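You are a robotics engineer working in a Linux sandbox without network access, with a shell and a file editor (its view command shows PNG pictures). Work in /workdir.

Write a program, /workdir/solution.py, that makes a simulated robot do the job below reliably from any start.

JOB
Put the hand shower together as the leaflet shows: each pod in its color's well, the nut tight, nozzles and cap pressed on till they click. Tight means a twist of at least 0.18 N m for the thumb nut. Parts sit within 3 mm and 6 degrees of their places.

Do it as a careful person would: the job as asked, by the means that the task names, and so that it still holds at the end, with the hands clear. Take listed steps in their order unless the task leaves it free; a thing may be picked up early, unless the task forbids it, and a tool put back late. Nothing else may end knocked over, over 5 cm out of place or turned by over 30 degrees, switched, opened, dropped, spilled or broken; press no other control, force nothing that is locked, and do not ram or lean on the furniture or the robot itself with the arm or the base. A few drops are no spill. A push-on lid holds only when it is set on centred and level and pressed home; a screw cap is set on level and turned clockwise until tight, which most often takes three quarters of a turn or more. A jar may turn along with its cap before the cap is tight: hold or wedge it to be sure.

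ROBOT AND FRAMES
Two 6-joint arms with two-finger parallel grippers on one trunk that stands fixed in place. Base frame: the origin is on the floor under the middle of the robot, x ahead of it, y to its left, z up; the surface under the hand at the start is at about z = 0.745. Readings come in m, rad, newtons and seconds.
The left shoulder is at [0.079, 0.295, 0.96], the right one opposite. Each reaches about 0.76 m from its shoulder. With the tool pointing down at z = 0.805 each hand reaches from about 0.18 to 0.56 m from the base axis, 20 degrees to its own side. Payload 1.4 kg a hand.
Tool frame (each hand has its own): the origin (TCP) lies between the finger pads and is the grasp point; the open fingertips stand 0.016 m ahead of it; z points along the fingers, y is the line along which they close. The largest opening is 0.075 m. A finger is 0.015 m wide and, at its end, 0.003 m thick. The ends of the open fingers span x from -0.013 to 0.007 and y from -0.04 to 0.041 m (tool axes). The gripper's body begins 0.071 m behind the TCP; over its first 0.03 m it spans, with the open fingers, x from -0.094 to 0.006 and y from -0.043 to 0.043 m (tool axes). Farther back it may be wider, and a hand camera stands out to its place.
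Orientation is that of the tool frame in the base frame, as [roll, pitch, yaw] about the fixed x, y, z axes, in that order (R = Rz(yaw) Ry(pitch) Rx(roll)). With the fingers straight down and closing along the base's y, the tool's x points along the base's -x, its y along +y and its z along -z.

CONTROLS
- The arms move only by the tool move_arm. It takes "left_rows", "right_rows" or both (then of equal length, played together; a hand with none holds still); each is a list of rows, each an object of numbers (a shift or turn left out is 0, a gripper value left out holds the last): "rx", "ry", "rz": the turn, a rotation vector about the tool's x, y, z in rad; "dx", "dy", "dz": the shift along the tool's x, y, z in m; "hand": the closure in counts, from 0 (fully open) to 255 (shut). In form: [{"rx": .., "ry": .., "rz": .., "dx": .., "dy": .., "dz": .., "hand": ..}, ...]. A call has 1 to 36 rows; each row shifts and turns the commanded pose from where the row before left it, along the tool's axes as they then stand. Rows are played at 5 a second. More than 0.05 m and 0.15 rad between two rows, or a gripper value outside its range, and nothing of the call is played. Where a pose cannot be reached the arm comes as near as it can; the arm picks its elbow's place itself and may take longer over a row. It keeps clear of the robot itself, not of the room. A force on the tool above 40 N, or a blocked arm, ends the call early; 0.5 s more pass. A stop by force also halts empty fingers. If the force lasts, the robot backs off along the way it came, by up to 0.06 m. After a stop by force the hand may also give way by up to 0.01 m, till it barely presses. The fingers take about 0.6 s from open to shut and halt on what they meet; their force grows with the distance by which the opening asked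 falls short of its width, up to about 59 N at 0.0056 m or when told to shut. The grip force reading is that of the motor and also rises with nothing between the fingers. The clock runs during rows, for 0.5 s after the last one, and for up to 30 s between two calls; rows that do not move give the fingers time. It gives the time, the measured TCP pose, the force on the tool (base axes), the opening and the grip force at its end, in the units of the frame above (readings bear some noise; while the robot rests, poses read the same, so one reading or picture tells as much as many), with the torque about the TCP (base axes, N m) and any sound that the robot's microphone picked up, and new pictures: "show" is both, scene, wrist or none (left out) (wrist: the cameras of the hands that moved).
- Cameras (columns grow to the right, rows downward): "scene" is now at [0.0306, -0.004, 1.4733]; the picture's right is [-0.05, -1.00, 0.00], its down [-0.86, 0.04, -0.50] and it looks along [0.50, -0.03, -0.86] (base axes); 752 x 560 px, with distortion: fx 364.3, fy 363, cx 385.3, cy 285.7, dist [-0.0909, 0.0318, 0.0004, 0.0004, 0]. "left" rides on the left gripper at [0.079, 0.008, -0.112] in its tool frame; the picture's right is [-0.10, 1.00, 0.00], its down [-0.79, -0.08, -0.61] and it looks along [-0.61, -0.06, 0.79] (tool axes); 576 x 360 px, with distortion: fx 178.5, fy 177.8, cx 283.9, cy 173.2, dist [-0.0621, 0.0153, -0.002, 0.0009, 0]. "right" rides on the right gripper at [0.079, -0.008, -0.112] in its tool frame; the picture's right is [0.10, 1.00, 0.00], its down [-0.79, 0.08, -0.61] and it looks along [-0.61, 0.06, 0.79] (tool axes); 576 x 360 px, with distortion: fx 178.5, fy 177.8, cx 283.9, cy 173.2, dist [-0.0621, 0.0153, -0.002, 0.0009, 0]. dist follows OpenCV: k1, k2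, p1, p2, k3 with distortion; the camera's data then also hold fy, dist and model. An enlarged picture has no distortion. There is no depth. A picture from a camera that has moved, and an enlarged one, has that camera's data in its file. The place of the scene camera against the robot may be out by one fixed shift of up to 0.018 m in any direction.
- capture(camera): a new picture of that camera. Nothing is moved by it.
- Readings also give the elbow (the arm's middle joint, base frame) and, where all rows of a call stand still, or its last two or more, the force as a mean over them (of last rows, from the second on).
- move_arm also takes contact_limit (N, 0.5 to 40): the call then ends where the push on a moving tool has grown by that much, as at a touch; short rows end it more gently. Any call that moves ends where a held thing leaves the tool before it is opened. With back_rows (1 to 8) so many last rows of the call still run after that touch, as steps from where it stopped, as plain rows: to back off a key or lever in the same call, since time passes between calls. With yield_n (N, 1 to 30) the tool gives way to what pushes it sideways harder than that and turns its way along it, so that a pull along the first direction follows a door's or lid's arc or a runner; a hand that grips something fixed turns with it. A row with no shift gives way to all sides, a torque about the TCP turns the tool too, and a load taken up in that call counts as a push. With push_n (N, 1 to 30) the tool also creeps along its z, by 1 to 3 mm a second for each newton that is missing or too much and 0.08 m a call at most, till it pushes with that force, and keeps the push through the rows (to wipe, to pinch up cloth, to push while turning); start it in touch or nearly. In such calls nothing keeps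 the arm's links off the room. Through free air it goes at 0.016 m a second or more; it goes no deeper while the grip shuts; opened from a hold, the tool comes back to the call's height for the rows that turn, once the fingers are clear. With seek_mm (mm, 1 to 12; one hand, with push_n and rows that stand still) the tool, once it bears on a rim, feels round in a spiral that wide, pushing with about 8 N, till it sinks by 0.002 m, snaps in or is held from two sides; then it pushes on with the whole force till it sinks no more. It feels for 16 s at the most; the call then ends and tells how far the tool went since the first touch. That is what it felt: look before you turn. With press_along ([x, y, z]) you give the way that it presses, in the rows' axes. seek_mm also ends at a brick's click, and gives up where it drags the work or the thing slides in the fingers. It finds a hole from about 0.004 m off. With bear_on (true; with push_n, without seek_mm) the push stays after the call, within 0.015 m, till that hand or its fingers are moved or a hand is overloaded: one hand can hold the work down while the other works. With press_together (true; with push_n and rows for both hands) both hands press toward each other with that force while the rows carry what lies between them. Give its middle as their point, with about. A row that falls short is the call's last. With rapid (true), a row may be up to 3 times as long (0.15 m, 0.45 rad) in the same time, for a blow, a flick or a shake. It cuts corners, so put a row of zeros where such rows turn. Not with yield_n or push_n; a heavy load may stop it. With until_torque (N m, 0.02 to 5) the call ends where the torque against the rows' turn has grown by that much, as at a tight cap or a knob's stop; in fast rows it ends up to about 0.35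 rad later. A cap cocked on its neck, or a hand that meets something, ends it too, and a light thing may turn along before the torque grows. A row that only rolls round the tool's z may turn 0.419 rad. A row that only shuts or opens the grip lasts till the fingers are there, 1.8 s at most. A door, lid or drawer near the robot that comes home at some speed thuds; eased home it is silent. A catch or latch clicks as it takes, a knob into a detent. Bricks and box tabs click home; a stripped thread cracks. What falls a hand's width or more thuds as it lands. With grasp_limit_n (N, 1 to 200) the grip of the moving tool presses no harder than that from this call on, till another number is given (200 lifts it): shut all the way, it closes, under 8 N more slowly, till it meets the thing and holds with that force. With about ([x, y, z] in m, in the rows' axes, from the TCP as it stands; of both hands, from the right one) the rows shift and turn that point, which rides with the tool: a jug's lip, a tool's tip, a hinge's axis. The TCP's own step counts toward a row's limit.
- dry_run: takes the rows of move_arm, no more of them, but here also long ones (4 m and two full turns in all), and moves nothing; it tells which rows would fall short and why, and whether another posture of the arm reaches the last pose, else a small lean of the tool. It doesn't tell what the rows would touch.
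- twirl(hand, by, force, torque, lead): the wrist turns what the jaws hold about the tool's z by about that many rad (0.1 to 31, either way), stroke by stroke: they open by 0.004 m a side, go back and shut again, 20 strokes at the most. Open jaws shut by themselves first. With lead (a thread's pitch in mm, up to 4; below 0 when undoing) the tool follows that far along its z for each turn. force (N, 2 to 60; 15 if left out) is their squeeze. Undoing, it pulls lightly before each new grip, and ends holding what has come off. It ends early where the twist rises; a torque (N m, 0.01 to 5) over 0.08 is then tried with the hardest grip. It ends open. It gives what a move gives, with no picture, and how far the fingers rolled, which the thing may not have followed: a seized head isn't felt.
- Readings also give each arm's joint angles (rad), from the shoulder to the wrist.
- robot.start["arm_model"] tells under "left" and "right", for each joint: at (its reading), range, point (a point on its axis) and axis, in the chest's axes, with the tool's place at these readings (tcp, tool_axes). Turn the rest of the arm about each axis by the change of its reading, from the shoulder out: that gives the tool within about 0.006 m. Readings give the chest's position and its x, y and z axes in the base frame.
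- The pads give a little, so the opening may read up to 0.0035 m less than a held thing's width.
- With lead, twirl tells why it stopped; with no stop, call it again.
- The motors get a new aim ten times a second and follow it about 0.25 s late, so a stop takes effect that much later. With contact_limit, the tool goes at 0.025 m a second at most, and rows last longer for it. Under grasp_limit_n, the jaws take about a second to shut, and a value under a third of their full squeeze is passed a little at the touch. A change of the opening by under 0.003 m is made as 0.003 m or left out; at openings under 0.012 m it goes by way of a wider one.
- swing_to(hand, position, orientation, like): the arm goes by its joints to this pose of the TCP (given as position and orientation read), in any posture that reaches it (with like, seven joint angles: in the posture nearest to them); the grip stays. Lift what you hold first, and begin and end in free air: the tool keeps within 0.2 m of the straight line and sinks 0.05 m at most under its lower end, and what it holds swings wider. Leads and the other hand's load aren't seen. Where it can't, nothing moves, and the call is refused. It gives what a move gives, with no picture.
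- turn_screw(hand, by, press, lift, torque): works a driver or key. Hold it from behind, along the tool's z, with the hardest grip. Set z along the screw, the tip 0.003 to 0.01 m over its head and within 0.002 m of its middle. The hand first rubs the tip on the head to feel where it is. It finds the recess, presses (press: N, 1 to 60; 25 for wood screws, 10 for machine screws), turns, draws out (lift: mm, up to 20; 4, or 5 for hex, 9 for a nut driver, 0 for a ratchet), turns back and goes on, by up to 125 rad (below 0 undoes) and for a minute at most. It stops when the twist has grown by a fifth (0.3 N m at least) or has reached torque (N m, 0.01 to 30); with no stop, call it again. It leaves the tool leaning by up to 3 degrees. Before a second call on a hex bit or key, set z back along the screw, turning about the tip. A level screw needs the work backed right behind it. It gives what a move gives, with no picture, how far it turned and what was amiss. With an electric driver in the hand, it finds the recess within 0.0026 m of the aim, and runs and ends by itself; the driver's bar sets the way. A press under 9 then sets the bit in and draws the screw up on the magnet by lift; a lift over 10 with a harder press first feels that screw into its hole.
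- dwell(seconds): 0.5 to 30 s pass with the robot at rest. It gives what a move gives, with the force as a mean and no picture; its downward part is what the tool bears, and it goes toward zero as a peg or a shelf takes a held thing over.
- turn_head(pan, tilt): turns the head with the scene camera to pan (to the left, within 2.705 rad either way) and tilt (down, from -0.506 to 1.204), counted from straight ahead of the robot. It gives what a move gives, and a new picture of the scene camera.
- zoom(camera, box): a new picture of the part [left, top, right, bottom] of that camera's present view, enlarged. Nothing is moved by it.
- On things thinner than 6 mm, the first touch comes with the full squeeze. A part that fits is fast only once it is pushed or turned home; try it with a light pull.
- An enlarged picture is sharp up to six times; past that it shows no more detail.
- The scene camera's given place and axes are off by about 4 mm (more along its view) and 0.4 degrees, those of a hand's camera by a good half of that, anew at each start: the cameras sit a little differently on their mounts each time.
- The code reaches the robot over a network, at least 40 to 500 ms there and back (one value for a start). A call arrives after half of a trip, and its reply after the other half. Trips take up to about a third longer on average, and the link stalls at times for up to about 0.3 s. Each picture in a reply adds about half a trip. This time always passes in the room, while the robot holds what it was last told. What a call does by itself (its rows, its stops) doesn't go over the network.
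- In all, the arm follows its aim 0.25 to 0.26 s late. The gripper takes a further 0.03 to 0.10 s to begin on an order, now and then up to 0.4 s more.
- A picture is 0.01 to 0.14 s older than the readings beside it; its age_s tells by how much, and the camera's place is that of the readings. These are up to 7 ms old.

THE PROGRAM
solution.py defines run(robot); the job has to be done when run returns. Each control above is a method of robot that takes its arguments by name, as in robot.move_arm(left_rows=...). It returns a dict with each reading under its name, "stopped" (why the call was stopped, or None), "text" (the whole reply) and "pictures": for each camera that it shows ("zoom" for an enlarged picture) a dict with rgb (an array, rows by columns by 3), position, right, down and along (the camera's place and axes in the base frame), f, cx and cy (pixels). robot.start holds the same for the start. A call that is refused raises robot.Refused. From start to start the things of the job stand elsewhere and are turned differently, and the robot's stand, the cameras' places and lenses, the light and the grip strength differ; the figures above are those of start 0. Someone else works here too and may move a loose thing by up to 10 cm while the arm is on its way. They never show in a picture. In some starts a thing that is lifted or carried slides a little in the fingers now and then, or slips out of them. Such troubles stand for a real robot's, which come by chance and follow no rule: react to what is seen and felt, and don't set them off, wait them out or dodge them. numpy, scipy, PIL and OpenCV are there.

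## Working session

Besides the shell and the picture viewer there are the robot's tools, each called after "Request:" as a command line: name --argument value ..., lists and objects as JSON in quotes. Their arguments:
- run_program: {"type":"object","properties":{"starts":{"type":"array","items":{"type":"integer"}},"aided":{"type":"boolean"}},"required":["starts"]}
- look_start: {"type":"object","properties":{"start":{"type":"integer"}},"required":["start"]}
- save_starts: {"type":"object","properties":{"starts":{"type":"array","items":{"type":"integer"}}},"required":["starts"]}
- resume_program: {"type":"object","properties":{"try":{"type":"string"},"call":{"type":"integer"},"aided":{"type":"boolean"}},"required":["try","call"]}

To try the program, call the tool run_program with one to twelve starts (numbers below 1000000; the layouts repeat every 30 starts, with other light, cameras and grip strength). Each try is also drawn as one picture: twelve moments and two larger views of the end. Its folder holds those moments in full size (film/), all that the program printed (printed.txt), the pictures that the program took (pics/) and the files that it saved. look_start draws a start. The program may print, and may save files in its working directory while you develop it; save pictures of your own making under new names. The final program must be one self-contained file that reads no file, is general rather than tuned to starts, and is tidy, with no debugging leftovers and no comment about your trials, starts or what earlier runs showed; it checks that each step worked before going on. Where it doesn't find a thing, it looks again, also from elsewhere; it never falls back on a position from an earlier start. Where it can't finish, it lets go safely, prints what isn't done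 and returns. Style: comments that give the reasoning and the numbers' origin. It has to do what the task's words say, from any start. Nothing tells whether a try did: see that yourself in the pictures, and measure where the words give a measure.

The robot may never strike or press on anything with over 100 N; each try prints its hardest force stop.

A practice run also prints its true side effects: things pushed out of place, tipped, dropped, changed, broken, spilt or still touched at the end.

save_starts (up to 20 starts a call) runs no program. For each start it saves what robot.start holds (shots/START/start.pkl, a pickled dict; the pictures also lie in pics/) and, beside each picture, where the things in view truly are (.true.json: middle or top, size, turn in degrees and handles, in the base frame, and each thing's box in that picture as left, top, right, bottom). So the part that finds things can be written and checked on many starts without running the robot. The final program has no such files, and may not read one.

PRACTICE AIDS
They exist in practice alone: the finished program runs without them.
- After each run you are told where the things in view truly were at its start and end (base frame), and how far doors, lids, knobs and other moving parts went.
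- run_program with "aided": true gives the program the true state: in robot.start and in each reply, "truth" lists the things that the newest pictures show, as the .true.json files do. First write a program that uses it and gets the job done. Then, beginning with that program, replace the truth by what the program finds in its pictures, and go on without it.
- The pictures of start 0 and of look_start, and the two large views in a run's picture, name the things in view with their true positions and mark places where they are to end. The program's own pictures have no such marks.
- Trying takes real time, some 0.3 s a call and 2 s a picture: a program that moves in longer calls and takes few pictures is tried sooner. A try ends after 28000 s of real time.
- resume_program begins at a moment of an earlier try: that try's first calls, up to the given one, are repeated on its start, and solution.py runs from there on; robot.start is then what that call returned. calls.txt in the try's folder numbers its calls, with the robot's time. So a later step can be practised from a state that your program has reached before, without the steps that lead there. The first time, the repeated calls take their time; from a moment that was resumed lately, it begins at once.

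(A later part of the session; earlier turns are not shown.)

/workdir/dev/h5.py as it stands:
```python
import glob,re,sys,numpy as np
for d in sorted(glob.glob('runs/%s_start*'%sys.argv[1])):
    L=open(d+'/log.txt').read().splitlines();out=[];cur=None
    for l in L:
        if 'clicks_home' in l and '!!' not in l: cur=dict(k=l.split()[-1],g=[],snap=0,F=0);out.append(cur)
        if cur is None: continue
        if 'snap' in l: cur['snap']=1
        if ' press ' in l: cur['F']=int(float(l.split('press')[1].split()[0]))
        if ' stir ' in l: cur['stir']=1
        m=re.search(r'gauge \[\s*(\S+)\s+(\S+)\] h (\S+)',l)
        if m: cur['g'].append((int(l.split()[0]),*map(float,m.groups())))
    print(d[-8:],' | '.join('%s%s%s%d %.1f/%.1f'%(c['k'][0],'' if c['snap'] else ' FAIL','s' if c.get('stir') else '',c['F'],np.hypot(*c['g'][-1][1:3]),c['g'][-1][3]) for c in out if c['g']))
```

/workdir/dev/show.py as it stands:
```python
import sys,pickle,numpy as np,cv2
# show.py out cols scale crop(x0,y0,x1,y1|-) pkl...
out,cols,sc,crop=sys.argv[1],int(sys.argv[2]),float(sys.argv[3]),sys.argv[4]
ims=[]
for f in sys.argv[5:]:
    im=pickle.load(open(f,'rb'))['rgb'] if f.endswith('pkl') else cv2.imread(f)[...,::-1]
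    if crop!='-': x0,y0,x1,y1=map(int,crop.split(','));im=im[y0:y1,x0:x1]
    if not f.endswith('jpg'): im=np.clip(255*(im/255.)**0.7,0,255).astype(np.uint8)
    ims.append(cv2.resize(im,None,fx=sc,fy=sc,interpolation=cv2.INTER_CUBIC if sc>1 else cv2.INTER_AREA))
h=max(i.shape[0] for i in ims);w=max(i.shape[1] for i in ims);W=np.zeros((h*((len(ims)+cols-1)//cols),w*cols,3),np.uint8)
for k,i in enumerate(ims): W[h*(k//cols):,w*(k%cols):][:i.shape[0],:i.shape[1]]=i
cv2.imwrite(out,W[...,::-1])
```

Request:
run_program --starts '[150,151,152,153,154,155,156,157,159,161,162,163]'

```text
start 150: the program ran to its end; ended at 1067 s after 535 calls; force stops 0; side effects: none; picture: runs/032_start150/film.png
truly, at the start (base frame, m): hand shower body middle [0.51, -0.078, 0.783], turned -82.0 degrees; white filter pod middle [0.305, 0.011, 0.758], turned -67.0 degrees; black filter pod middle [0.409, 0.202, 0.758], turned 65.0 degrees; orange filter pod middle [0.331, 0.173, 0.758], turned 130.0 degrees; spacer ring middle [0.6, 0.205, 0.754], turned 47.0 degrees; spreader plate middle [0.655, 0.383, 0.754], turned -4.0 degrees; rotor middle [0.378, 0.436, 0.752], turned -178.0 degrees; face plate middle [0.427, -0.378, 0.76], turned -101.0 degrees; spray nozzle middle [0.325, -0.051, 0.754], turned 175.0 degrees; spray nozzle middle [0.339, -0.186, 0.754], turned 107.0 degrees; spray nozzle middle [0.289, -0.168, 0.754], turned 170.0 degrees; spray nozzle middle [0.65, -0.096, 0.754], turned 117.0 degrees; thumb nut middle [0.307, -0.102, 0.754], turned -84.0 degrees; center cap middle [0.68, -0.296, 0.752], turned -70.0 degrees
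truly, at the end (base frame, m): hand shower body middle [0.404, -0.039, 0.783], turned -81.0 degrees; white filter pod middle [0.421, 0.039, 0.764], turned -68.0 degrees; black filter pod middle [0.375, 0.056, 0.764], turned 34.0 degrees; orange filter pod middle [0.383, 0.008, 0.764], turned 69.0 degrees; spacer ring middle [0.393, 0.034, 0.771], turned -57.0 degrees; rotor middle [0.392, 0.034, 0.787], turned 124.0 degrees; face plate middle [0.393, 0.034, 0.796], turned 6.0 degrees; spray nozzle middle [0.358, 0.031, 0.801], turned -126.0 degrees; spray nozzle middle [0.396, -0.001, 0.802], turned 46.0 degrees; spray nozzle middle [0.428, 0.038, 0.802], turned 155.0 degrees; spray nozzle middle [0.39, 0.069, 0.801], turned 177.0 degrees; thumb nut middle [0.393, 0.034, 0.82], turned -34.0 degrees; center cap middle [0.393, 0.034, 0.831], turned -11.0 degrees; glass shade middle [0.37, -0.645, 0.775], turned -73.0 degrees
The hand shower is assembled.

start 151: the program ran to its end; ended at 1232 s after 522 calls; force stops 0; side effects: none; picture: runs/032_start151/film.png
truly, at the start (base frame, m): hand shower body middle [0.52, -0.07, 0.783], turned 96.0 degrees; white filter pod middle [0.422, 0.37, 0.758], turned -152.0 degrees; black filter pod middle [0.371, -0.065, 0.758], turned 160.0 degrees; orange filter pod middle [0.297, 0.073, 0.758], turned 31.0 degrees; spacer ring middle [0.495, 0.165, 0.754], turned 125.0 degrees; spreader plate middle [0.531, 0.319, 0.754], turned 21.0 degrees; rotor middle [0.358, 0.229, 0.752], turned 61.0 degrees; face plate middle [0.345, -0.389, 0.76], turned -2.0 degrees; spray nozzle middle [0.321, 0.129, 0.754], turned 146.0 degrees; spray nozzle middle [0.323, -0.206, 0.754], turned 34.0 degrees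; spray nozzle middle [0.615, -0.392, 0.754], turned -86.0 degrees; spray nozzle middle [0.415, -0.299, 0.754], turned 99.0 degrees; thumb nut middle [0.37, 0.033, 0.754], turned -10.0 degrees; center cap middle [0.389, -0.252, 0.752], turned -171.0 degrees
truly, at the end (base frame, m): hand shower body middle [0.291, 0.009, 0.783], turned 106.0 degrees; white filter pod middle [0.284, -0.07, 0.764], turned -153.0 degrees; black filter pod middle [0.331, -0.082, 0.764], turned 85.0 degrees; orange filter pod middle [0.317, -0.036, 0.764], turned -29.0 degrees; spacer ring middle [0.311, -0.062, 0.771], turned 155.0 degrees; spreader plate middle [0.311, -0.063, 0.786], turned 34.0 degrees; rotor middle [0.312, -0.062, 0.787], turned 89.0 degrees; face plate middle [0.311, -0.063, 0.796], turned 16.0 degrees; spray nozzle middle [0.277, -0.073, 0.802], turned 40.0 degrees; spray nozzle middle [0.301, -0.029, 0.802], turned 78.0 degrees; spray nozzle middle [0.345, -0.053, 0.801], turned -27.0 degrees; spray nozzle middle [0.321, -0.096, 0.802], turned 115.0 degrees; thumb nut middle [0.311, -0.063, 0.82], turned -67.0 degrees; center cap middle [0.311, -0.063, 0.831], turned -140.0 degrees; glass shade middle [0.37, -0.645, 0.775], turned -73.0 degrees
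The hand shower is assembled.

start 152: the program ran to its end; ended at 990 s after 478 calls; force stops 0; side effects: none; picture: runs/032_start152/film.png
truly, at the start (base frame, m): hand shower body middle [0.515, -0.021, 0.783], turned -84.0 degrees; white filter pod middle [0.273, 0.134, 0.758], turned 12.0 degrees; black filter pod middle [0.251, -0.074, 0.758], turned -8.0 degrees; orange filter pod middle [0.353, 0.454, 0.758], turned -110.0 degrees; spacer ring middle [0.533, 0.233, 0.754], turned 104.0 degrees; spreader plate middle [0.275, 0.234, 0.754], turned 96.0 degrees; rotor middle [0.525, 0.426, 0.752], turned 5.0 degrees; face plate middle [0.527, -0.282, 0.76], turned -180.0 degrees; spray nozzle middle [0.298, -0.046, 0.754], turned 163.0 degrees; spray nozzle middle [0.364, -0.276, 0.754], turned 62.0 degrees; spray nozzle middle [0.354, 0.128, 0.754], turned 104.0 degrees; spray nozzle middle [0.356, -0.207, 0.754], turned 27.0 degrees; thumb nut middle [0.396, -0.022, 0.754], turned -5.0 degrees; center cap middle [0.26, -0.235, 0.752], turned -161.0 degrees
truly, at the end (base frame, m): hand shower body middle [0.333, -0.007, 0.783], turned -69.0 degrees; white filter pod middle [0.332, 0.073, 0.764], turned 87.0 degrees; black filter pod middle [0.284, 0.08, 0.764], turned 21.0 degrees; orange filter pod middle [0.302, 0.035, 0.764], turned 129.0 degrees; spacer ring middle [0.307, 0.063, 0.771], turned 72.0 degrees; spreader plate middle [0.306, 0.062, 0.786], turned 71.0 degrees; rotor middle [0.306, 0.062, 0.787], turned -114.0 degrees; face plate middle [0.306, 0.062, 0.796], turned -69.0 degrees; spray nozzle middle [0.274, 0.05, 0.802], turned 164.0 degrees; spray nozzle middle [0.339, 0.075, 0.801], turned 34.0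 degrees; spray nozzle middle [0.294, 0.095, 0.803], turned 0.0 degrees; spray nozzle middle [0.319, 0.03, 0.802], turned -18.0 degrees; thumb nut middle [0.307, 0.062, 0.82], turned -52.0 degrees; center cap middle [0.307, 0.062, 0.831], turned -40.0 degrees; glass shade middle [0.32, -0.595, 0.775], turned -73.0 degrees; glass shade middle [0.495, -0.535, 0.775], turned -90.0 degrees
The hand shower is assembled.

start 153: the program ran to its end; ended at 1166 s after 537 calls; force stops 0; side effects: none; picture: runs/032_start153/film.png
truly, at the start (base frame, m): hand shower body middle [0.576, 0.008, 0.783], turned -91.0 degrees; white filter pod middle [0.409, 0.122, 0.758], turned -150.0 degrees; black filter pod middle [0.422, 0.004, 0.758], turned 140.0 degrees; orange filter pod middle [0.421, 0.341, 0.758], turned -110.0 degrees; spacer ring middle [0.527, 0.233, 0.754], turned -30.0 degrees; spreader plate middle [0.46, 0.436, 0.754], turned 53.0 degrees; rotor middle [0.305, 0.173, 0.752], turned -123.0 degrees; face plate middle [0.662, -0.241, 0.76], turned -175.0 degrees; spray nozzle middle [0.384, -0.136, 0.754], turned 162.0 degrees; spray nozzle middle [0.481, -0.142, 0.754], turned 57.0 degrees; spray nozzle middle [0.365, -0.019, 0.754], turned -41.0 degrees; spray nozzle middle [0.464, -0.055, 0.754], turned -108.0 degrees; thumb nut middle [0.299, 0.082, 0.754], turned -128.0 degrees; center cap middle [0.338, -0.069, 0.752], turned 128.0 degrees; glass shade middle [0.37, -0.595, 0.775], turned -73.0 degrees; glass shade middle [0.545, -0.535, 0.775], turned -90.0 degrees
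truly, at the end (base frame, m): hand shower body middle [0.291, 0.008, 0.783], turned -106.0 degrees; white filter pod middle [0.338, 0.072, 0.764], turned -149.0 degrees; black filter pod middle [0.305, 0.107, 0.764], turned 155.0 degrees; orange filter pod middle [0.291, 0.061, 0.764], turned 115.0 degrees; spacer ring middle [0.311, 0.08, 0.771], turned -71.0 degrees; spreader plate middle [0.311, 0.08, 0.786], turned -7.0 degrees; rotor middle [0.31, 0.08, 0.787], turned -75.0 degrees; face plate middle [0.311, 0.08, 0.796], turned -106.0 degrees; spray nozzle middle [0.302, 0.046, 0.801], turned -153.0 degrees; spray nozzle middle [0.345, 0.07, 0.802], turned -3.0 degrees; spray nozzle middle [0.321, 0.113, 0.802], turned -26.0 degrees; spray nozzle middle [0.278, 0.09, 0.801], turned -50.0 degrees; thumb nut middle [0.312, 0.08, 0.82], turned -146.0 degrees; center cap middle [0.312, 0.08, 0.831], turned 114.0 degrees; glass shade middle [0.37, -0.595, 0.775], turned -73.0 degrees
The hand shower is assembled.

start 154: the program ran to its end; ended at 997 s after 513 calls; force stops 0; side effects: none; picture: runs/032_start154/film.png
truly, at the start (base frame, m): hand shower body middle [0.559, -0.088, 0.783], turned -96.0 degrees; white filter pod middle [0.447, 0.175, 0.758], turned 75.0 degrees; black filter pod middle [0.347, -0.023, 0.758], turned 151.0 degrees; orange filter pod middle [0.366, 0.034, 0.758], turned 61.0 degrees; spacer ring middle [0.576, 0.172, 0.754], turned -127.0 degrees; spreader plate middle [0.4, 0.288, 0.754], turned -154.0 degrees; rotor middle [0.515, 0.309, 0.752], turned -78.0 degrees; face plate middle [0.571, -0.405, 0.76], turned -28.0 degrees; spray nozzle middle [0.42, 0.083, 0.754], turned -26.0 degrees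; spray nozzle middle [0.393, -0.257, 0.754], turned -145.0 degrees; spray nozzle middle [0.4, -0.206, 0.754], turned 70.0 degrees; spray nozzle middle [0.406, -0.332, 0.754], turned 138.0 degrees; thumb nut middle [0.456, -0.246, 0.754], turned 124.0 degrees; center cap middle [0.443, -0.094, 0.752], turned 124.0 degrees
truly, at the end (base frame, m): hand shower body middle [0.343, -0.07, 0.783], turned -98.0 degrees; white filter pod middle [0.381, -0.001, 0.764], turned 90.0 degrees; black filter pod middle [0.343, 0.029, 0.764], turned 137.0 degrees; orange filter pod middle [0.336, -0.019, 0.764], turned 0.0 degrees; spacer ring middle [0.354, 0.003, 0.771], turned 129.0 degrees; spreader plate middle [0.354, 0.003, 0.786], turned 159.0 degrees; rotor middle [0.354, 0.002, 0.787], turned -123.0 degrees; face plate middle [0.354, 0.003, 0.796], turned -8.0 degrees; spray nozzle middle [0.358, 0.038, 0.802], turned 50.0 degrees; spray nozzle middle [0.349, -0.032, 0.801], turned -70.0 degrees; spray nozzle middle [0.319, 0.008, 0.803], turned 55.0 degrees; spray nozzle middle [0.388, -0.002, 0.802], turned 108.0 degrees; thumb nut middle [0.354, 0.003, 0.82], turned 154.0 degrees; center cap middle [0.354, 0.003, 0.831], turned 139.0 degrees; glass shade middle [0.42, -0.695, 0.775], turned -73.0 degrees
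The hand shower is assembled.

start 155: the program ran to its end; ended at 1222 s after 597 calls; force stops 0; side effects: none; picture: runs/032_start155/film.png
truly, at the start (base frame, m): hand shower body middle [0.466, -0.054, 0.783], turned -99.0 degrees; white filter pod middle [0.358, 0.397, 0.758], turned 104.0 degrees; black filter pod middle [0.262, -0.125, 0.758], turned 135.0 degrees; orange filter pod middle [0.272, 0.378, 0.758], turned -178.0 degrees; spacer ring middle [0.277, 0.124, 0.754], turned 126.0 degrees; spreader plate middle [0.383, 0.272, 0.754], turned 6.0 degrees; rotor middle [0.574, 0.266, 0.752], turned 173.0 degrees; face plate middle [0.544, -0.451, 0.76], turned 84.0 degrees; spray nozzle middle [0.317, -0.047, 0.754], turned 175.0 degrees; spray nozzle middle [0.436, 0.146, 0.754], turned -12.0 degrees; spray nozzle middle [0.327, -0.192, 0.754], turned -35.0 degrees; spray nozzle middle [0.243, -0.429, 0.754], turned -73.0 degrees; thumb nut middle [0.378, -0.222, 0.754], turned 83.0 degrees; center cap middle [0.301, -0.252, 0.752], turned -120.0 degrees; leaflet middle [0.667, -0.038, 0.878], turned -92.0 degrees
truly, at the end (base frame, m): hand shower body middle [0.381, -0.057, 0.783], turned -72.0 degrees; white filter pod middle [0.385, 0.022, 0.764], turned 74.0 degrees; black filter pod middle [0.338, 0.033, 0.764], turned -165.0 degrees; orange filter pod middle [0.352, -0.013, 0.764], turned 61.0 degrees; spacer ring middle [0.358, 0.014, 0.771], turned 125.0 degrees; spreader plate middle [0.358, 0.015, 0.786], turned -39.0 degrees; rotor middle [0.359, 0.015, 0.787], turned 22.0 degrees; face plate middle [0.358, 0.014, 0.796], turned -73.0 degrees; spray nozzle middle [0.369, -0.019, 0.802], turned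 161.0 degrees; spray nozzle middle [0.392, 0.024, 0.801], turned -12.0 degrees; spray nozzle middle [0.348, 0.048, 0.801], turned -52.0 degrees; spray nozzle middle [0.325, 0.004, 0.802], turned -14.0 degrees; thumb nut middle [0.359, 0.014, 0.82], turned 93.0 degrees; center cap middle [0.359, 0.014, 0.831], turned -89.0 degrees; glass shade middle [0.32, -0.695, 0.775], turned -73.0 degrees; glass shade middle [0.495, -0.635, 0.775], turned -90.0 degrees
Trouble: the nozzle is not where it was.
Trouble: the nozzle is not where it was.
Trouble: the nozzle is not where it was.
Trouble: the body is not where it was.
Trouble: the body is not where it was.
Trouble: the face plate is not where it was.
The hand shower is assembled.

start 156: the program ran to its end; ended at 1522 s after 689 calls; force stops 0; side effects: none; picture: runs/032_start156/film.png
truly, at the start (base frame, m): hand shower body middle [0.545, -0.064, 0.783], turned -79.0 degrees; white filter pod middle [0.38, 0.321, 0.758], turned 102.0 degrees; black filter pod middle [0.469, 0.134, 0.758], turned -38.0 degrees; orange filter pod middle [0.37, 0.098, 0.758], turned 67.0 degrees; spacer ring middle [0.597, 0.17, 0.754], turned 28.0 degrees; spreader plate middle [0.708, 0.38, 0.754], turned 117.0 degrees; rotor middle [0.428, 0.412, 0.752], turned -58.0 degrees; face plate middle [0.625, -0.378, 0.76], turned -79.0 degrees; spray nozzle middle [0.506, -0.259, 0.754], turned 19.0 degrees; spray nozzle middle [0.432, -0.007, 0.754], turned -176.0 degrees; spray nozzle middle [0.668, -0.014, 0.754], turned 107.0 degrees; spray nozzle middle [0.557, -0.252, 0.754], turned -21.0 degrees; thumb nut middle [0.386, -0.22, 0.754], turned -71.0 degrees; center cap middle [0.377, -0.345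, 0.752], turned -19.0 degrees; glass shade middle [0.42, -0.645, 0.775], turned -73.0 degrees; glass shade middle [0.595, -0.585, 0.775], turned -90.0 degrees
truly, at the end (base frame, m): hand shower body middle [0.424, -0.073, 0.783], turned -44.0 degrees; white filter pod middle [0.378, -0.049, 0.764], turned 10.0 degrees; black filter pod middle [0.39, -0.002, 0.764], turned 22.0 degrees; orange filter pod middle [0.343, -0.015, 0.764], turned 82.0 degrees; spacer ring middle [0.37, -0.022, 0.771], turned -61.0 degrees; rotor middle [0.37, -0.022, 0.787], turned -47.0 degrees; face plate middle [0.371, -0.022, 0.796], turned -43.0 degrees; spray nozzle middle [0.345, 0.002, 0.801], turned 64.0 degrees; spray nozzle middle [0.394, 0.004, 0.802], turned 89.0 degrees; spray nozzle middle [0.347, -0.048, 0.802], turned 123.0 degrees; spray nozzle middle [0.396, -0.046, 0.802], turned -111.0 degrees; thumb nut middle [0.371, -0.022, 0.82], turned -55.0 degrees; center cap middle [0.371, -0.022, 0.831], turned 26.0 degrees; glass shade middle [0.42, -0.645, 0.775], turned -73.0 degrees
Trouble: the body has shifted in the fingers.
Trouble: the white pod does not go home.
Seen: the nozzle lies 61 degrees from upright.
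The hand shower is assembled.

start 157: the program ran to its end; ended at 1355 s after 605 calls; force stops 0; side effects: none; picture: runs/032_start157/film.png
truly, at the start (base frame, m): hand shower body middle [0.498, -0.218, 0.783], turned -88.0 degrees; white filter pod middle [0.571, 0.184, 0.758], turned 135.0 degrees; black filter pod middle [0.387, 0.183, 0.758], turned 178.0 degrees; orange filter pod middle [0.41, 0.1, 0.758], turned 76.0 degrees; spacer ring middle [0.543, 0.023, 0.754], turned 122.0 degrees; spreader plate middle [0.425, 0.295, 0.754], turned 103.0 degrees; rotor middle [0.336, -0.029, 0.752], turned -24.0 degrees; face plate middle [0.41, -0.475, 0.76], turned -133.0 degrees; spray nozzle middle [0.342, 0.109, 0.754], turned -178.0 degrees; spray nozzle middle [0.283, -0.102, 0.754], turned -37.0 degrees; spray nozzle middle [0.653, -0.376, 0.754], turned -86.0 degrees; spray nozzle middle [0.587, -0.218, 0.754], turned 82.0 degrees; thumb nut middle [0.405, -0.18, 0.754], turned -27.0 degrees; center cap middle [0.306, -0.268, 0.752], turned -137.0 degrees
truly, at the end (base frame, m): hand shower body middle [0.332, -0.072, 0.783], turned -93.0 degrees; black filter pod middle [0.323, 0.027, 0.764], turned 132.0 degrees; orange filter pod middle [0.321, -0.022, 0.764], turned -1.0 degrees; spacer ring middle [0.336, 0.002, 0.771], turned 2.0 degrees; spreader plate middle [0.336, 0.002, 0.786], turned 56.0 degrees; rotor middle [0.335, 0.003, 0.787], turned -19.0 degrees; face plate middle [0.336, 0.002, 0.796], turned -90.0 degrees; spray nozzle middle [0.336, 0.037, 0.802], turned 107.0 degrees; spray nozzle middle [0.301, 0.002, 0.802], turned 68.0 degrees; spray nozzle middle [0.371, 0.002, 0.801], turned -64.0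 degrees; spray nozzle middle [0.336, -0.033, 0.802], turned 22.0 degrees; thumb nut middle [0.336, 0.002, 0.82], turned -15.0 degrees; center cap middle [0.336, 0.002, 0.831], turned -107.0 degrees; glass shade middle [0.37, -0.795, 0.775], turned -73.0 degrees
Trouble: the body is not where it was.
Trouble: the white pod has shifted in the fingers.
Trouble: the nozzle is not where it was.
The hand shower is assembled.

start 159: the program ran to its end; ended at 1219 s after 586 calls; force stops 0; side effects: none; picture: runs/032_start159/film.png
truly, at the start (base frame, m): hand shower body middle [0.462, -0.106, 0.783], turned -99.0 degrees; white filter pod middle [0.558, 0.304, 0.758], turned -170.0 degrees; black filter pod middle [0.495, 0.187, 0.758], turned 93.0 degrees; orange filter pod middle [0.307, -0.086, 0.758], turned -137.0 degrees; spacer ring middle [0.394, 0.125, 0.754], turned 169.0 degrees; spreader plate middle [0.357, 0.356, 0.754], turned 163.0 degrees; rotor middle [0.247, 0.171, 0.752], turned 99.0 degrees; face plate middle [0.513, -0.363, 0.76], turned 99.0 degrees; spray nozzle middle [0.32, -0.003, 0.754], turned -56.0 degrees; spray nozzle middle [0.263, -0.422, 0.754], turned -44.0 degrees; spray nozzle middle [0.28, 0.04, 0.754], turned 7.0 degrees; spray nozzle middle [0.277, -0.186, 0.754], turned -53.0 degrees; thumb nut middle [0.319, -0.235, 0.754], turned -15.0 degrees; center cap middle [0.571, -0.005, 0.752], turned 165.0 degrees
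truly, at the end (base frame, m): hand shower body middle [0.393, -0.118, 0.783], turned -91.0 degrees; white filter pod middle [0.422, -0.044, 0.764], turned -166.0 degrees; black filter pod middle [0.38, -0.019, 0.764], turned 48.0 degrees; orange filter pod middle [0.379, -0.067, 0.764], turned 4.0 degrees; spacer ring middle [0.393, -0.043, 0.771], turned 108.0 degrees; spreader plate middle [0.394, -0.044, 0.786], turned -152.0 degrees; rotor middle [0.395, -0.044, 0.787], turned 172.0 degrees; face plate middle [0.394, -0.044, 0.796], turned 176.0 degrees; spray nozzle middle [0.397, -0.009, 0.802], turned -56.0 degrees; spray nozzle middle [0.429, -0.046, 0.802], turned -44.0 degrees; spray nozzle middle [0.359, -0.041, 0.802], turned -54.0 degrees; spray nozzle middle [0.391, -0.079, 0.801], turned -7.0 degrees; thumb nut middle [0.394, -0.044, 0.82], turned 0.0 degrees; center cap middle [0.394, -0.044, 0.831], turned 150.0 degrees; glass shade middle [0.32, -0.695, 0.775], turned -73.0 degrees; glass shade middle [0.495, -0.635, 0.775], turned -90.0 degrees
Trouble: the orange pod has shifted in the fingers.
Trouble: the right arm fell short.
The hand shower is assembled.

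start 161: the program ran to its end; ended at 1285 s after 595 calls; force stops 0; side effects: none; picture: runs/032_start161/film.png
truly, at the start (base frame, m): hand shower body middle [0.54, -0.004, 0.783], turned -85.0 degrees; white filter pod middle [0.55, 0.426, 0.758], turned 102.0 degrees; black filter pod middle [0.428, -0.062, 0.758], turned 167.0 degrees; orange filter pod middle [0.376, 0.457, 0.758], turned -179.0 degrees; spacer ring middle [0.603, 0.268, 0.754], turned 102.0 degrees; spreader plate middle [0.687, 0.41, 0.754], turned 153.0 degrees; rotor middle [0.42, 0.128, 0.752], turned -116.0 degrees; face plate middle [0.691, -0.272, 0.76], turned -97.0 degrees; spray nozzle middle [0.639, -0.104, 0.754], turned -89.0 degrees; spray nozzle middle [0.358, 0.076, 0.754], turned -108.0 degrees; spray nozzle middle [0.429, -0.277, 0.754], turned -109.0 degrees; spray nozzle middle [0.358, -0.175, 0.754], turned -34.0 degrees; thumb nut middle [0.338, -0.081, 0.754], turned -12.0 degrees; center cap middle [0.408, 0.004, 0.752], turned -176.0 degrees; glass shade middle [0.42, -0.595, 0.775], turned -73.0 degrees; glass shade middle [0.595, -0.535, 0.775], turned -90.0 degrees
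truly, at the end (base frame, m): hand shower body middle [0.373, -0.054, 0.783], turned -78.0 degrees; black filter pod middle [0.339, 0.04, 0.764], turned -102.0 degrees; orange filter pod middle [0.349, -0.008, 0.764], turned 44.0 degrees; spacer ring middle [0.358, 0.018, 0.771], turned 160.0 degrees; spreader plate middle [0.358, 0.019, 0.786], turned 107.0 degrees; rotor middle [0.359, 0.019, 0.787], turned -131.0 degrees; face plate middle [0.358, 0.019, 0.796], turned 11.0 degrees; spray nozzle middle [0.351, 0.053, 0.802], turned 46.0 degrees; spray nozzle middle [0.323, 0.012, 0.802], turned 132.0 degrees; spray nozzle middle [0.392, 0.026, 0.802], turned -139.0 degrees; spray nozzle middle [0.365, -0.016, 0.801], turned 41.0 degrees; thumb nut middle [0.358, 0.018, 0.82], turned 74.0 degrees; center cap middle [0.358, 0.018, 0.831], turned 122.0 degrees; glass shade middle [0.42, -0.595, 0.775], turned -73.0 degrees
Trouble: the thumb nut is not where it was.
The hand shower is assembled.

start 162: the program ran to its end; ended at 787 s after 433 calls; force stops 0; side effects: none; picture: runs/032_start162/film.png
truly, at the start (base frame, m): hand shower body middle [0.555, -0.039, 0.783], turned -84.0 degrees; white filter pod middle [0.558, 0.336, 0.758], turned 62.0 degrees; black filter pod middle [0.472, 0.403, 0.758], turned -104.0 degrees; orange filter pod middle [0.437, 0.154, 0.758], turned 84.0 degrees; spacer ring middle [0.569, 0.222, 0.754], turned -131.0 degrees; spreader plate middle [0.795, 0.325, 0.754], turned -20.0 degrees; rotor middle [0.421, 0.294, 0.752], turned -99.0 degrees; face plate middle [0.623, -0.37, 0.76], turned -25.0 degrees; spray nozzle middle [0.423, 0.093, 0.754], turned 58.0 degrees; spray nozzle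 middle [0.405, -0.08, 0.754], turned -147.0 degrees; spray nozzle middle [0.741, -0.045, 0.754], turned 11.0 degrees; spray nozzle middle [0.4, -0.03, 0.754], turned -21.0 degrees; thumb nut middle [0.525, -0.208, 0.754], turned -100.0 degrees; center cap middle [0.588, -0.241, 0.752], turned -79.0 degrees; glass shade middle [0.47, -0.645, 0.775], turned -73.0 degrees
truly, at the end (base frame, m): hand shower body middle [0.416, -0.105, 0.783], turned -84.0 degrees; white filter pod middle [0.436, -0.028, 0.764], turned 63.0 degrees; black filter pod middle [0.392, -0.009, 0.764], turned -178.0 degrees; orange filter pod middle [0.396, -0.057, 0.764], turned 175.0 degrees; spacer ring middle [0.408, -0.031, 0.771], turned -146.0 degrees; spreader plate middle [0.753, 0.325, 0.754], turned -20.0 degrees; rotor middle [0.421, 0.294, 0.752], turned -99.0 degrees; face plate middle [0.623, -0.37, 0.76], turned -25.0 degrees; spray nozzle middle [0.423, 0.093, 0.754], turned 58.0 degrees; spray nozzle middle [0.393, -0.282, 0.754], turned -177.0 degrees; spray nozzle middle [0.741, -0.045, 0.754], turned 11.0 degrees; spray nozzle middle [0.38, 0.063, 0.754], turned 38.0 degrees; thumb nut middle [0.525, -0.208, 0.754], turned -100.0 degrees; center cap middle [0.588, -0.241, 0.752], turned -79.0 degrees; glass shade middle [0.47, -0.645, 0.775], turned -73.0 degrees
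Trouble: the spreader plate is not where it was.
Trouble: the spreader plate is not where it was.
Trouble: the spreader plate is not where it was.
Trouble: the spreader plate is not where it was.
Trouble: the spreader plate is not where it was.
Trouble: the spreader plate is not where it was.
Trouble: the spreader plate is not where it was.
Trouble: the spreader plate is not where it was.
Trouble: the spreader plate is not where it was.
Trouble: the spreader plate is not where it was.
Not done: spreader plate, rotor, face plate, thumb nut, nozzle, nozzle, nozzle, nozzle, cap, tightening the nut

start 163: the program ran to its end; ended at 1263 s after 638 calls; force stops 0; side effects: none; picture: runs/032_start163/film.png
truly, at the start (base frame, m): hand shower body middle [0.556, -0.128, 0.783], turned -84.0 degrees; white filter pod middle [0.346, 0.224, 0.758], turned 38.0 degrees; black filter pod middle [0.467, 0.115, 0.758], turned -30.0 degrees; orange filter pod middle [0.433, -0.004, 0.758], turned 13.0 degrees; spacer ring middle [0.588, 0.172, 0.754], turned -78.0 degrees; spreader plate middle [0.533, 0.335, 0.754], turned -71.0 degrees; rotor middle [0.349, 0.105, 0.752], turned -156.0 degrees; face plate middle [0.575, -0.368, 0.76], turned -19.0 degrees; spray nozzle middle [0.424, -0.295, 0.754], turned 124.0 degrees; spray nozzle middle [0.682, -0.262, 0.754], turned 174.0 degrees; spray nozzle middle [0.669, -0.14, 0.754], turned -33.0 degrees; spray nozzle middle [0.668, 0.03, 0.754], turned 97.0 degrees; thumb nut middle [0.385, -0.078, 0.754], turned -57.0 degrees; center cap middle [0.426, -0.41, 0.752], turned 37.0 degrees
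truly, at the end (base frame, m): hand shower body middle [0.357, -0.147, 0.783], turned -83.0 degrees; white filter pod middle [0.375, -0.07, 0.764], turned 85.0 degrees; black filter pod middle [0.33, -0.051, 0.764], turned -29.0 degrees; orange filter pod middle [0.337, -0.099, 0.764], turned -32.0 degrees; spacer ring middle [0.347, -0.073, 0.771], turned -79.0 degrees; spreader plate middle [0.347, -0.073, 0.786], turned -87.0 degrees; rotor middle [0.347, -0.072, 0.787], turned -109.0 degrees; face plate middle [0.347, -0.073, 0.796], turned 5.0 degrees; spray nozzle middle [0.344, -0.038, 0.802], turned 170.0 degrees; spray nozzle middle [0.382, -0.07, 0.802], turned -156.0 degrees; spray nozzle middle [0.313, -0.076, 0.802], turned -48.0 degrees; spray nozzle middle [0.351, -0.108, 0.801], turned 91.0 degrees; thumb nut middle [0.348, -0.073, 0.82], turned -69.0 degrees; center cap middle [0.348, -0.073, 0.831], turned 97.0 degrees; glass shade middle [0.42, -0.695, 0.775], turned -73.0 degrees
Trouble: the left arm cannot reach that far.
The hand shower is assembled.
```

```bash
cd /workdir; cat /tmp/m1.txt | cut -c1-260; ./py dev/h5.py 032 | cut -c1-200 | head -80
```

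```text
0 robot 922s cpu 26s body [320.  60.]  whi:l0 bod:r16 whi:l0 bla:l0 ora:l0 spa:l0 spr:l32 spr:l0 rot:l0 fac:r0 thu:r0 noz:l0 noz:r0 noz:r0 noz:r40 noz:l0 cap:r40 cap:l0 [The hand shower is assembled.]
2 robot 783s cpu 18s body [320.  45.]  bod:l16 whi:l0 bla:l0 ora:l0 spa:l0 spr:l0 rot:l0 fac:r0 thu:r0 noz:l0 noz:l0 noz:r0 noz:r0 cap:r0 [The hand shower is assembled.]
3 robot 839s cpu 35s body [310.  60.]  thu:l0 bod:l24 whi:l0 bla:l0 ora:l0 spa:l0 spr:l0 rot:l0 fac:r32 fac:l0 thu:l0 noz:l0 noz:r0 noz:r0 noz:r0 cap:l0 [The hand shower is assembled.]
4 robot 855s cpu 32s body [370. -15.]  bla:l0 ora:r0 bod:r32 whi:l0 bla:l0 ora:r0 spa:l0 spr:l0 rot:l0 fac:r16 thu:r0 noz:l0 noz:r0 noz:r0 noz:r0 cap:r0 [The hand shower is assembled.]
5 robot 793s cpu 42s body [380.  30.]  bod:l16 whi:l0 bla:l0 ora:l0 spa:l0 spr:l0 rot:l0 fac:r0 thu:r0 noz:l0 noz:l0 noz:r0 noz:r0 cap:r0 [The hand shower is assembled.]
11 robot 967s cpu 32s body [360.  15.]  noz:l0 cap:r0 bod:l16 whi:l0 bla:r0 ora:l0 spa:l0 spr:l40 spr:l0 rot:l0 fac:r40 fac:l0 thu:l0 noz:l0 noz:r0 noz:r0 noz:r32 noz:l0 cap:r0 [The hand shower is assembled.]
14 robot 828s cpu 17s body [380. -15.]  rot:l0 bod:r16 whi:l0 bla:r0 ora:l0 spa:l0 spr:l16 rot:l0 fac:r0 thu:r0 noz:r0 noz:r0 noz:r0 noz:r0 cap:r0 [The hand shower is assembled.]
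16 robot 880s cpu 26s body [360.  15.]  noz:l0 bod:r16 whi:l0 bla:l32 bla:l0 ora:l0 spa:l0 spr:l0 rot:l0 fac:r32 fac:l0 thu:r0 noz:l0 noz:l0 noz:r0 noz:r0 cap:r0 [The hand shower is assembled.]
17 robot 821s cpu 29s body [320.  60.]  bod:r0 whi:l32 whi:l0 bla:r0 ora:l0 spa:l0 spr:l0 rot:l0 fac:r0 thu:r0 noz:l0 noz:l0 noz:r0 noz:r0 cap:r0 [The hand shower is assembled.]
18 robot 797s cpu 22s body [360.  15.]  rot:r0 bod:r8 whi:l0 bla:l0 ora:l0 spa:l0 spr:l16 rot:r0 fac:r0 thu:r0 noz:l0 noz:r0 noz:r0 noz:r0 cap:r0 [The hand shower is assembled.]
19 robot 908s cpu 26s body [310. -30.]  noz:r0 cap:r0 bod:l24 whi:r0 bla:l0 ora:l0 spa:l0 spr:l16 rot:l0 fac:r32 fac:r0 thu:r0 noz:l0 noz:r0 noz:r0 noz:r40 noz:r0 cap:r0 [The hand shower is assembled.]
21 robot 859s cpu 34s body [360.  15.]  bod:l0 whi:l0 bla:r0 ora:r0 spa:l0 spr:l0 rot:l0 fac:r0 thu:r32 thu:l0 noz:r0 noz:r0 noz:r0 noz:l0 cap:r32 cap:l0 [The hand shower is assembled.]
22 robot 950s cpu 36s body [380.  30.]  whi:l0 bod:r40 whi:l0 bla:r0 ora:l0 spa:l32 spa:l0 spr:l16 rot:l0 fac:r40 fac:l0 thu:r0 noz:r0 noz:r0 noz:r0 noz:r40 noz:l0 cap:r0 [The hand shower is assembled.]
24 robot 832s cpu 24s body [350.   0.]  noz:r0 bod:r0 whi:l0 bla:l0 ora:l0 spa:l0 spr:l0 rot:r0 fac:r0 thu:r0 noz:r0 noz:r0 noz:r0 noz:r24 noz:l0 cap:l0 [The hand shower is assembled.]
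25 robot 909s cpu 49s body [380.  30.]  ora:r0 bod:l8 whi:l0 bla:r0 ora:r0 spa:l0 spr:l40 spr:l0 rot:l0 fac:r53 fac:l0 thu:r0 noz:l0 noz:l0 noz:r0 noz:r0 cap:r0 [The hand shower is assembled.]
start150 n19 0.3/54.7 | n19 0.7/54.6 | n19 0.5/54.6 | n19 0.9/54.2 | c8 0.7/80.3
start151 n14 0.4/53.7 | n19 0.4/54.4 | n14 0.4/53.2 | n14 0.7/53.1 | c14 0.4/77.4
start152 n14 0.2/53.3 | n14 0.4/54.0 | n14 0.8/54.4 | n19 0.3/54.9 | c14 0.6/78.6
start153 n14 0.2/52.4 | n14 0.6/54.0 | n14 0.7/54.1 | n14 0.5/54.5 | c14 0.6/80.9
start154 n14 0.8/53.9 | n14 0.2/54.3 | n14 0.4/53.9 | n14 1.2/53.8 | c14 0.6/80.1
start155 n14 0.3/55.1 | n14 0.4/54.8 | n19 0.2/54.3 | n14 0.4/54.0 | c14 0.5/81.5
start156 n14 0.5/53.6 | n14 0.9/54.0 | n14 0.4/53.8 | n14 0.8/53.4 | c8 0.3/78.4
start157 n14 0.1/54.3 | n14 0.2/53.9 | n14 0.4/54.1 | n19 0.7/54.2 | c14 0.8/81.4
start159 n14 0.5/56.1 | n14 0.9/53.7 | n19 0.8/54.4 | n14 0.9/54.6 | c14 0.7/84.5
start161 n14 0.6/54.0 | n14 0.4/54.0 | n14 0.6/54.2 | ns14 0.7/53.1 | c14 0.4/80.0
start162 
start163 n14 0.5/53.9 | n14 0.1/53.7 | n19 0.4/53.4 | n14 0.1/54.0 | c14 0.3/77.7
```

```bash
cd /workdir && grep -n "drag" runs/032_start162/log.txt | head -3; awk '/drag spreader/{f=1} f{print; n++} n>48{exit}' runs/032_start162/log.txt | cut -c1-260
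```

```text
240:181   314    drag spreader plate@[821.1 340.8]
251:193   338    drag spreader plate@[768.5 337.8]
266:209   367    !! drag Trouble('the spreader plate is not where it was')
181   314    drag spreader plate@[821.1 340.8]
181   314     approach left spreader plate@[821.1 340.8] [773.3 332.1  14.5]
182   323      travel left to [728.5 330.1  49.5] tcp[723.8 327.9  43.5] F[-0.9  0.4 -1.0] Mz 0.01 w 17.6
184   324      measure spreader plate q0.78 dx [-3.4 -0.9  0.0  3.8  1.0  1.9  0.3 -3.6  0.2] at [817.7 339.9] -0.0 err [18.4  8.5  0.9 -1.3 -0.9  1.3]
186   328     move to [771.9 331.2  21.5] tcp[771.6 331.5  25.3] F[-1.3 -0.7  0.3] Mz -0.01 w 0.0
187   328     measure spreader plate q0.75 dx [-0.1 -0.1  0.0  0.2  0.4 -0.5 -0.1 -0.3  0.0] at [817.7 339.7] -0.0 err [18.6  9.0  0.4 -1.4 -1.2  1.4]
188   330     dip 0.01313 [ 1.0  0.0 15.5] tcp[770.7 332.2  23.0] F[-2.2 -0.2  1.5] Mz -0.03 w 0.0
189   332     dip 0.01046 [ 1.0  0.0 15.5] tcp[767.9 332.4  12.6] F[-3.0  0.1  2.0] Mz -0.02 w 0.0
190   336     move to [697.9 329.2  12.6] tcp[696.5 330.5   9.7] F[ 4.8  0.3 -1.3] Mz -0.02 w 0.0
192   338     move to [696.9 331.1  44.7] tcp[697.9 330.8  48.2] F[ 0.9  0.4 -0.5] Mz 0.00 w 0.0
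193   338     measure spreader plate q0.79 dx [20.8  1.1  0.0 -7.0 -0.4  1.0 -0.1 -0.0  0.0] at [768.5 337.8] -0.0 err [11.6  8.6  1.4 -1.5 -1.2  1.4]
193   338    drag spreader plate@[768.5 337.8]
193   338     approach left spreader plate@[768.5 337.8] [723.9 335.9  18.2]
194   346      travel left to [685.1 334.2  53.2] tcp[683.5 329.8  50.6] F[-0.3 -0.6 -0.9] Mz 0.00 w 0.0
196   347      measure spreader plate q0.77 dx [-2.6  1.2  0.0  2.2 -0.8 -0.3 -0.1  0.5 -0.1] at [765.9 338.9] -0.0 err [13.8  7.8  1.1 -1.6 -0.7  1.3]
198   351     move to [723.3 337.1  25.2] tcp[724.3 333.7  30.7] F[-2.8  0.3  0.3] Mz 0.00 w 0.0
199   351     measure spreader plate q0.75 dx [-0.0  0.5  0.0  0.1 -1.4 -0.0  0.1 -0.1 -0.0] at [765.8 339.4] 0.0 err [13.9  6.3  1.0 -1.5 -0.8  1.2]
200   354     move to [722.8 339.9  21.5] tcp[720.8 336.4  23.3] F[-1.8  0.3  0.6] Mz 0.00 w 0.0
201   354     measure spreader plate q0.80 dx [ 0.1 -0.2  0.0 -0.1  0.1 -0.1  0.1  0.0  0.0] at [766.0 339.3] 0.0 err [13.8  6.5  1.0 -1.4 -0.8  1.2]
202   356     move to [724.0 340.2  22.3] tcp[722.5 337.0  24.2] F[-3.0 -0.8 -0.5] Mz -0.02 w 0.0
203   356     measure spreader plate q0.82 dx [-0.3 -0.1  0.0  0.1  0.0  0.0 -0.0 -0.0  0.0] at [765.7 339.2] 0.0 err [13.9  6.5  1.0 -1.4 -0.8  1.2]
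204   359     dip 0.008071 [ 1.0  0.0 15.5] tcp[722.4 337.0  23.8] F[-3.9 -0.3  1.0] Mz -0.02 w 0.0
205   361     dip 0.007606 [ 1.0  0.0 15.5] tcp[720.6 336.8  18.0] F[-3.5 -0.2  1.6] Mz -0.01 w 0.0
206   364     move to [650.7 333.8  18.0] tcp[648.4 333.2  15.1] F[ 4.4 -0.2 -1.3] Mz 0.04 w 0.0
208   367     move to [648.1 332.2  50.4] tcp[649.4 331.5  52.8] F[ 0.4  0.3 -1.4] Mz 0.00 w 0.0
209   367     measure spreader plate q0.15 dx [-3.7  1.4 -0.0  1.0 -0.4  3.4 -0.2  0.0 -0.0] at [695.8 336.3] 0.0 err [13.9  6.5  1.0 -1.4 -0.8  1.2]
209   367    !! drag Trouble('the spreader plate is not where it was')
209   367   !! ferry Trouble('the spreader plate is not where it was')
209   367  !! assemble Trouble('the spreader plate is not where it was')
209   367  PRINT Trouble: the spreader plate is not where it was.
209   367  withdraw
212   371   move to [649.3 331.4 120.2] tcp[650.3 331.4 122.0] F[ 1.0 -0.1  0.9] Mz -0.02 w 10.1
212   371  survey
220   378   find  10 spreader plate@[777.9 341.0] rotor@[436.0 309.3] body@[421.7 -26.2] face plate@[ 642.9 -374.9] cap@[ 607.4 -242.1] nozzle@[ 407.0 -284.1] thumb nut@[ 542.1 -208.0] nozzle@[393.9  71.2] nozzle@[437.9 101.6] nozzle@[765.8 -40.2]
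220   378  assemble
220   378   ferry spreader plate@[777.9 341.0] (right)
220   378    drag spreader plate@[777.9 341.0]
220   378     approach left spreader plate@[777.9 341.0] [733.2 338.8  18.2]
222   396      travel left to [694.4 336.8  53.2] tcp[693.2 335.8  53.3] F[-2.8  0.8 -0.2] Mz 0.01 w 10.1
224   397      measure spreader plate q0.77 dx [-4.3 -1.6  0.0  8.1  2.7  0.0 -0.1  0.0  0.4] at [773.5 339.4] -0.0 err [22.0  9.2  1.0 -1.5 -0.7  1.6]
226   401     move to [730.9 337.3  25.2] tcp[731.7 338.8  27.7] F[ 0.7  1.3 -0.1] Mz -0.03 w 0.0
227   401     measure spreader plate q0.82 dx [ 0.1  0.1  0.0 -0.2 -0.2 -0.2  0.0 -0.0 -0.0] at [773.6 339.5] -0.0 err [21.8  9.0  0.9 -1.5 -0.8  1.6]
228   403     dip 0.01137 [ 1.0  0.0 15.5] tcp[728.6 338.7  17.8] F[-3.4 -0.1  1.6] Mz -0.01 w 0.0
229   407     move to [658.7 335.3  17.8] tcp[659.1 335.9  15.0] F[5.2 1.2 0.0] Mz -0.03 w 0.0
231   410     move to [658.9 336.4  49.9] tcp[659.2 336.4  49.7] F[ 0.1 -0.6  0.1] Mz -0.01 w 0.0
232   410     measure spreader plate q0.18 dx [-7.1  5.5  0.0  2.1 -1.6  1.6 -0.4  0.1 -0.1] at [703.7 336.0] -0.0 err [21.8  9.0  0.9 -1.5 -0.8  1.6]
232   410    !! drag Trouble('the spreader plate is not where it was')
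232   410   !! ferry Trouble('the spreader plate is not where it was')
232   410  !! assemble Trouble('the spreader plate is not where it was')
```

```bash
cd /workdir && ./py dev/show.py v/a.png 3 1 - runs/032_start162/fit/{187,193,203,209,227,232}.jpg; grep -n "dip\|move to \[6[45].*1[0-9]\.[0-9]\] tcp" runs/032_start162/log.txt | tail -32 | cut -c1-200
```

```text
105: 95   173    dip 0.01258 [ 4.2  0.4 28.2] tcp[445.6 -18.9  36.3] foot[449.4 -17.8   8.1] lean 1.8 F[-1.2  1.2  1.1] Mz -0.06 w 26.9
150:123   222    dip 0.01408 [ 2.7  0.2 27.2] tcp[406.6   3.7  36.8] foot[407.4   3.4   9.5] lean 2.4 F[-1.7  1.9  1.1] Mz -0.01 w 26.7
187:147   260    dip 0.01204 [ 0.0  0.0 27.6] tcp[409.2 -47.8  33.6] foot[408.9 -47.1   6.0] lean 1.7 F[-1.7  2.1  1.0] Mz 0.00 w 26.5
226:174   307    dip 0.01264 [-1.7 50.3 22.6] tcp[374.4 -11.0  39.5] foot[424.1 -19.6  17.1] lean 1.5 F[-1.8  2.4  1.4] Mz 0.00 w 8.6
246:188   330     dip 0.01313 [ 1.0  0.0 15.5] tcp[770.7 332.2  23.0] F[-2.2 -0.2  1.5] Mz -0.03 w 0.0
247:189   332     dip 0.01046 [ 1.0  0.0 15.5] tcp[767.9 332.4  12.6] F[-3.0  0.1  2.0] Mz -0.02 w 0.0
261:204   359     dip 0.008071 [ 1.0  0.0 15.5] tcp[722.4 337.0  23.8] F[-3.9 -0.3  1.0] Mz -0.02 w 0.0
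262:205   361     dip 0.007606 [ 1.0  0.0 15.5] tcp[720.6 336.8  18.0] F[-3.5 -0.2  1.6] Mz -0.01 w 0.0
263:206   364     move to [650.7 333.8  18.0] tcp[648.4 333.2  15.1] F[ 4.4 -0.2 -1.3] Mz 0.04 w 0.0
282:228   403     dip 0.01137 [ 1.0  0.0 15.5] tcp[728.6 338.7  17.8] F[-3.4 -0.1  1.6] Mz -0.01 w 0.0
283:229   407     move to [658.7 335.3  17.8] tcp[659.1 335.9  15.0] F[5.2 1.2 0.0] Mz -0.03 w 0.0
302:251   446     dip 0.01322 [ 1.0  0.0 15.5] tcp[731.7 339.3  17.8] F[-4.7  0.2  1.8] Mz 0.01 w 0.0
322:274   490     dip 0.01831 [ 1.0  0.0 15.5] tcp[733.7 337.7  21.7] F[0.0 0.0 1.3] Mz 0.00 w 0.0
323:275   492     dip 0.005455 [ 1.0  0.0 15.5] tcp[733.4 337.5  17.9] F[-4.1 -0.2  2.6] Mz 0.01 w 0.0
343:298   535     dip 0.01017 [ 1.0  0.0 15.5] tcp[733.0 339.1  18.2] F[-3.4  0.0  1.8] Mz 0.02 w 0.0
363:321   579     dip 0.01264 [ 1.0  0.0 15.5] tcp[732.2 339.5  17.9] F[-5.1 -0.3  1.5] Mz 0.02 w 0.0
383:344   622     dip 0.0117 [ 1.0  0.0 15.5] tcp[732.8 338.3  17.9] F[-5.3  0.2  1.3] Mz -0.01 w 0.0
413:377   680     dip 0.008918 [ 1.0  0.0 15.5] tcp[735.6 339.0  24.3] F[0.0 0.0 1.2] Mz 0.05 w 0.0
414:378   682     dip 0.008083 [ 1.0  0.0 15.5] tcp[733.6 339.4  17.5] F[-4.7 -0.7  2.5] Mz 0.03 w 0.0
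434:401   725     dip 0.01391 [ 1.0  0.0 15.5] tcp[733.5 337.7  19.6] F[-0.4 -0.2  1.6] Mz -0.02 w 0.0
454:424   769     dip 0.01208 [ 1.0  0.0 15.5] tcp[733.1 339.2  20.0] F[-2.5  0.4  1.3] Mz -0.03 w 0.0
455:425   771     dip 0.003839 [ 1.0  0.0 15.5] tcp[732.3 339.0  18.0] F[-3.5  0.0  2.3] Mz -0.02 w 0.0
```

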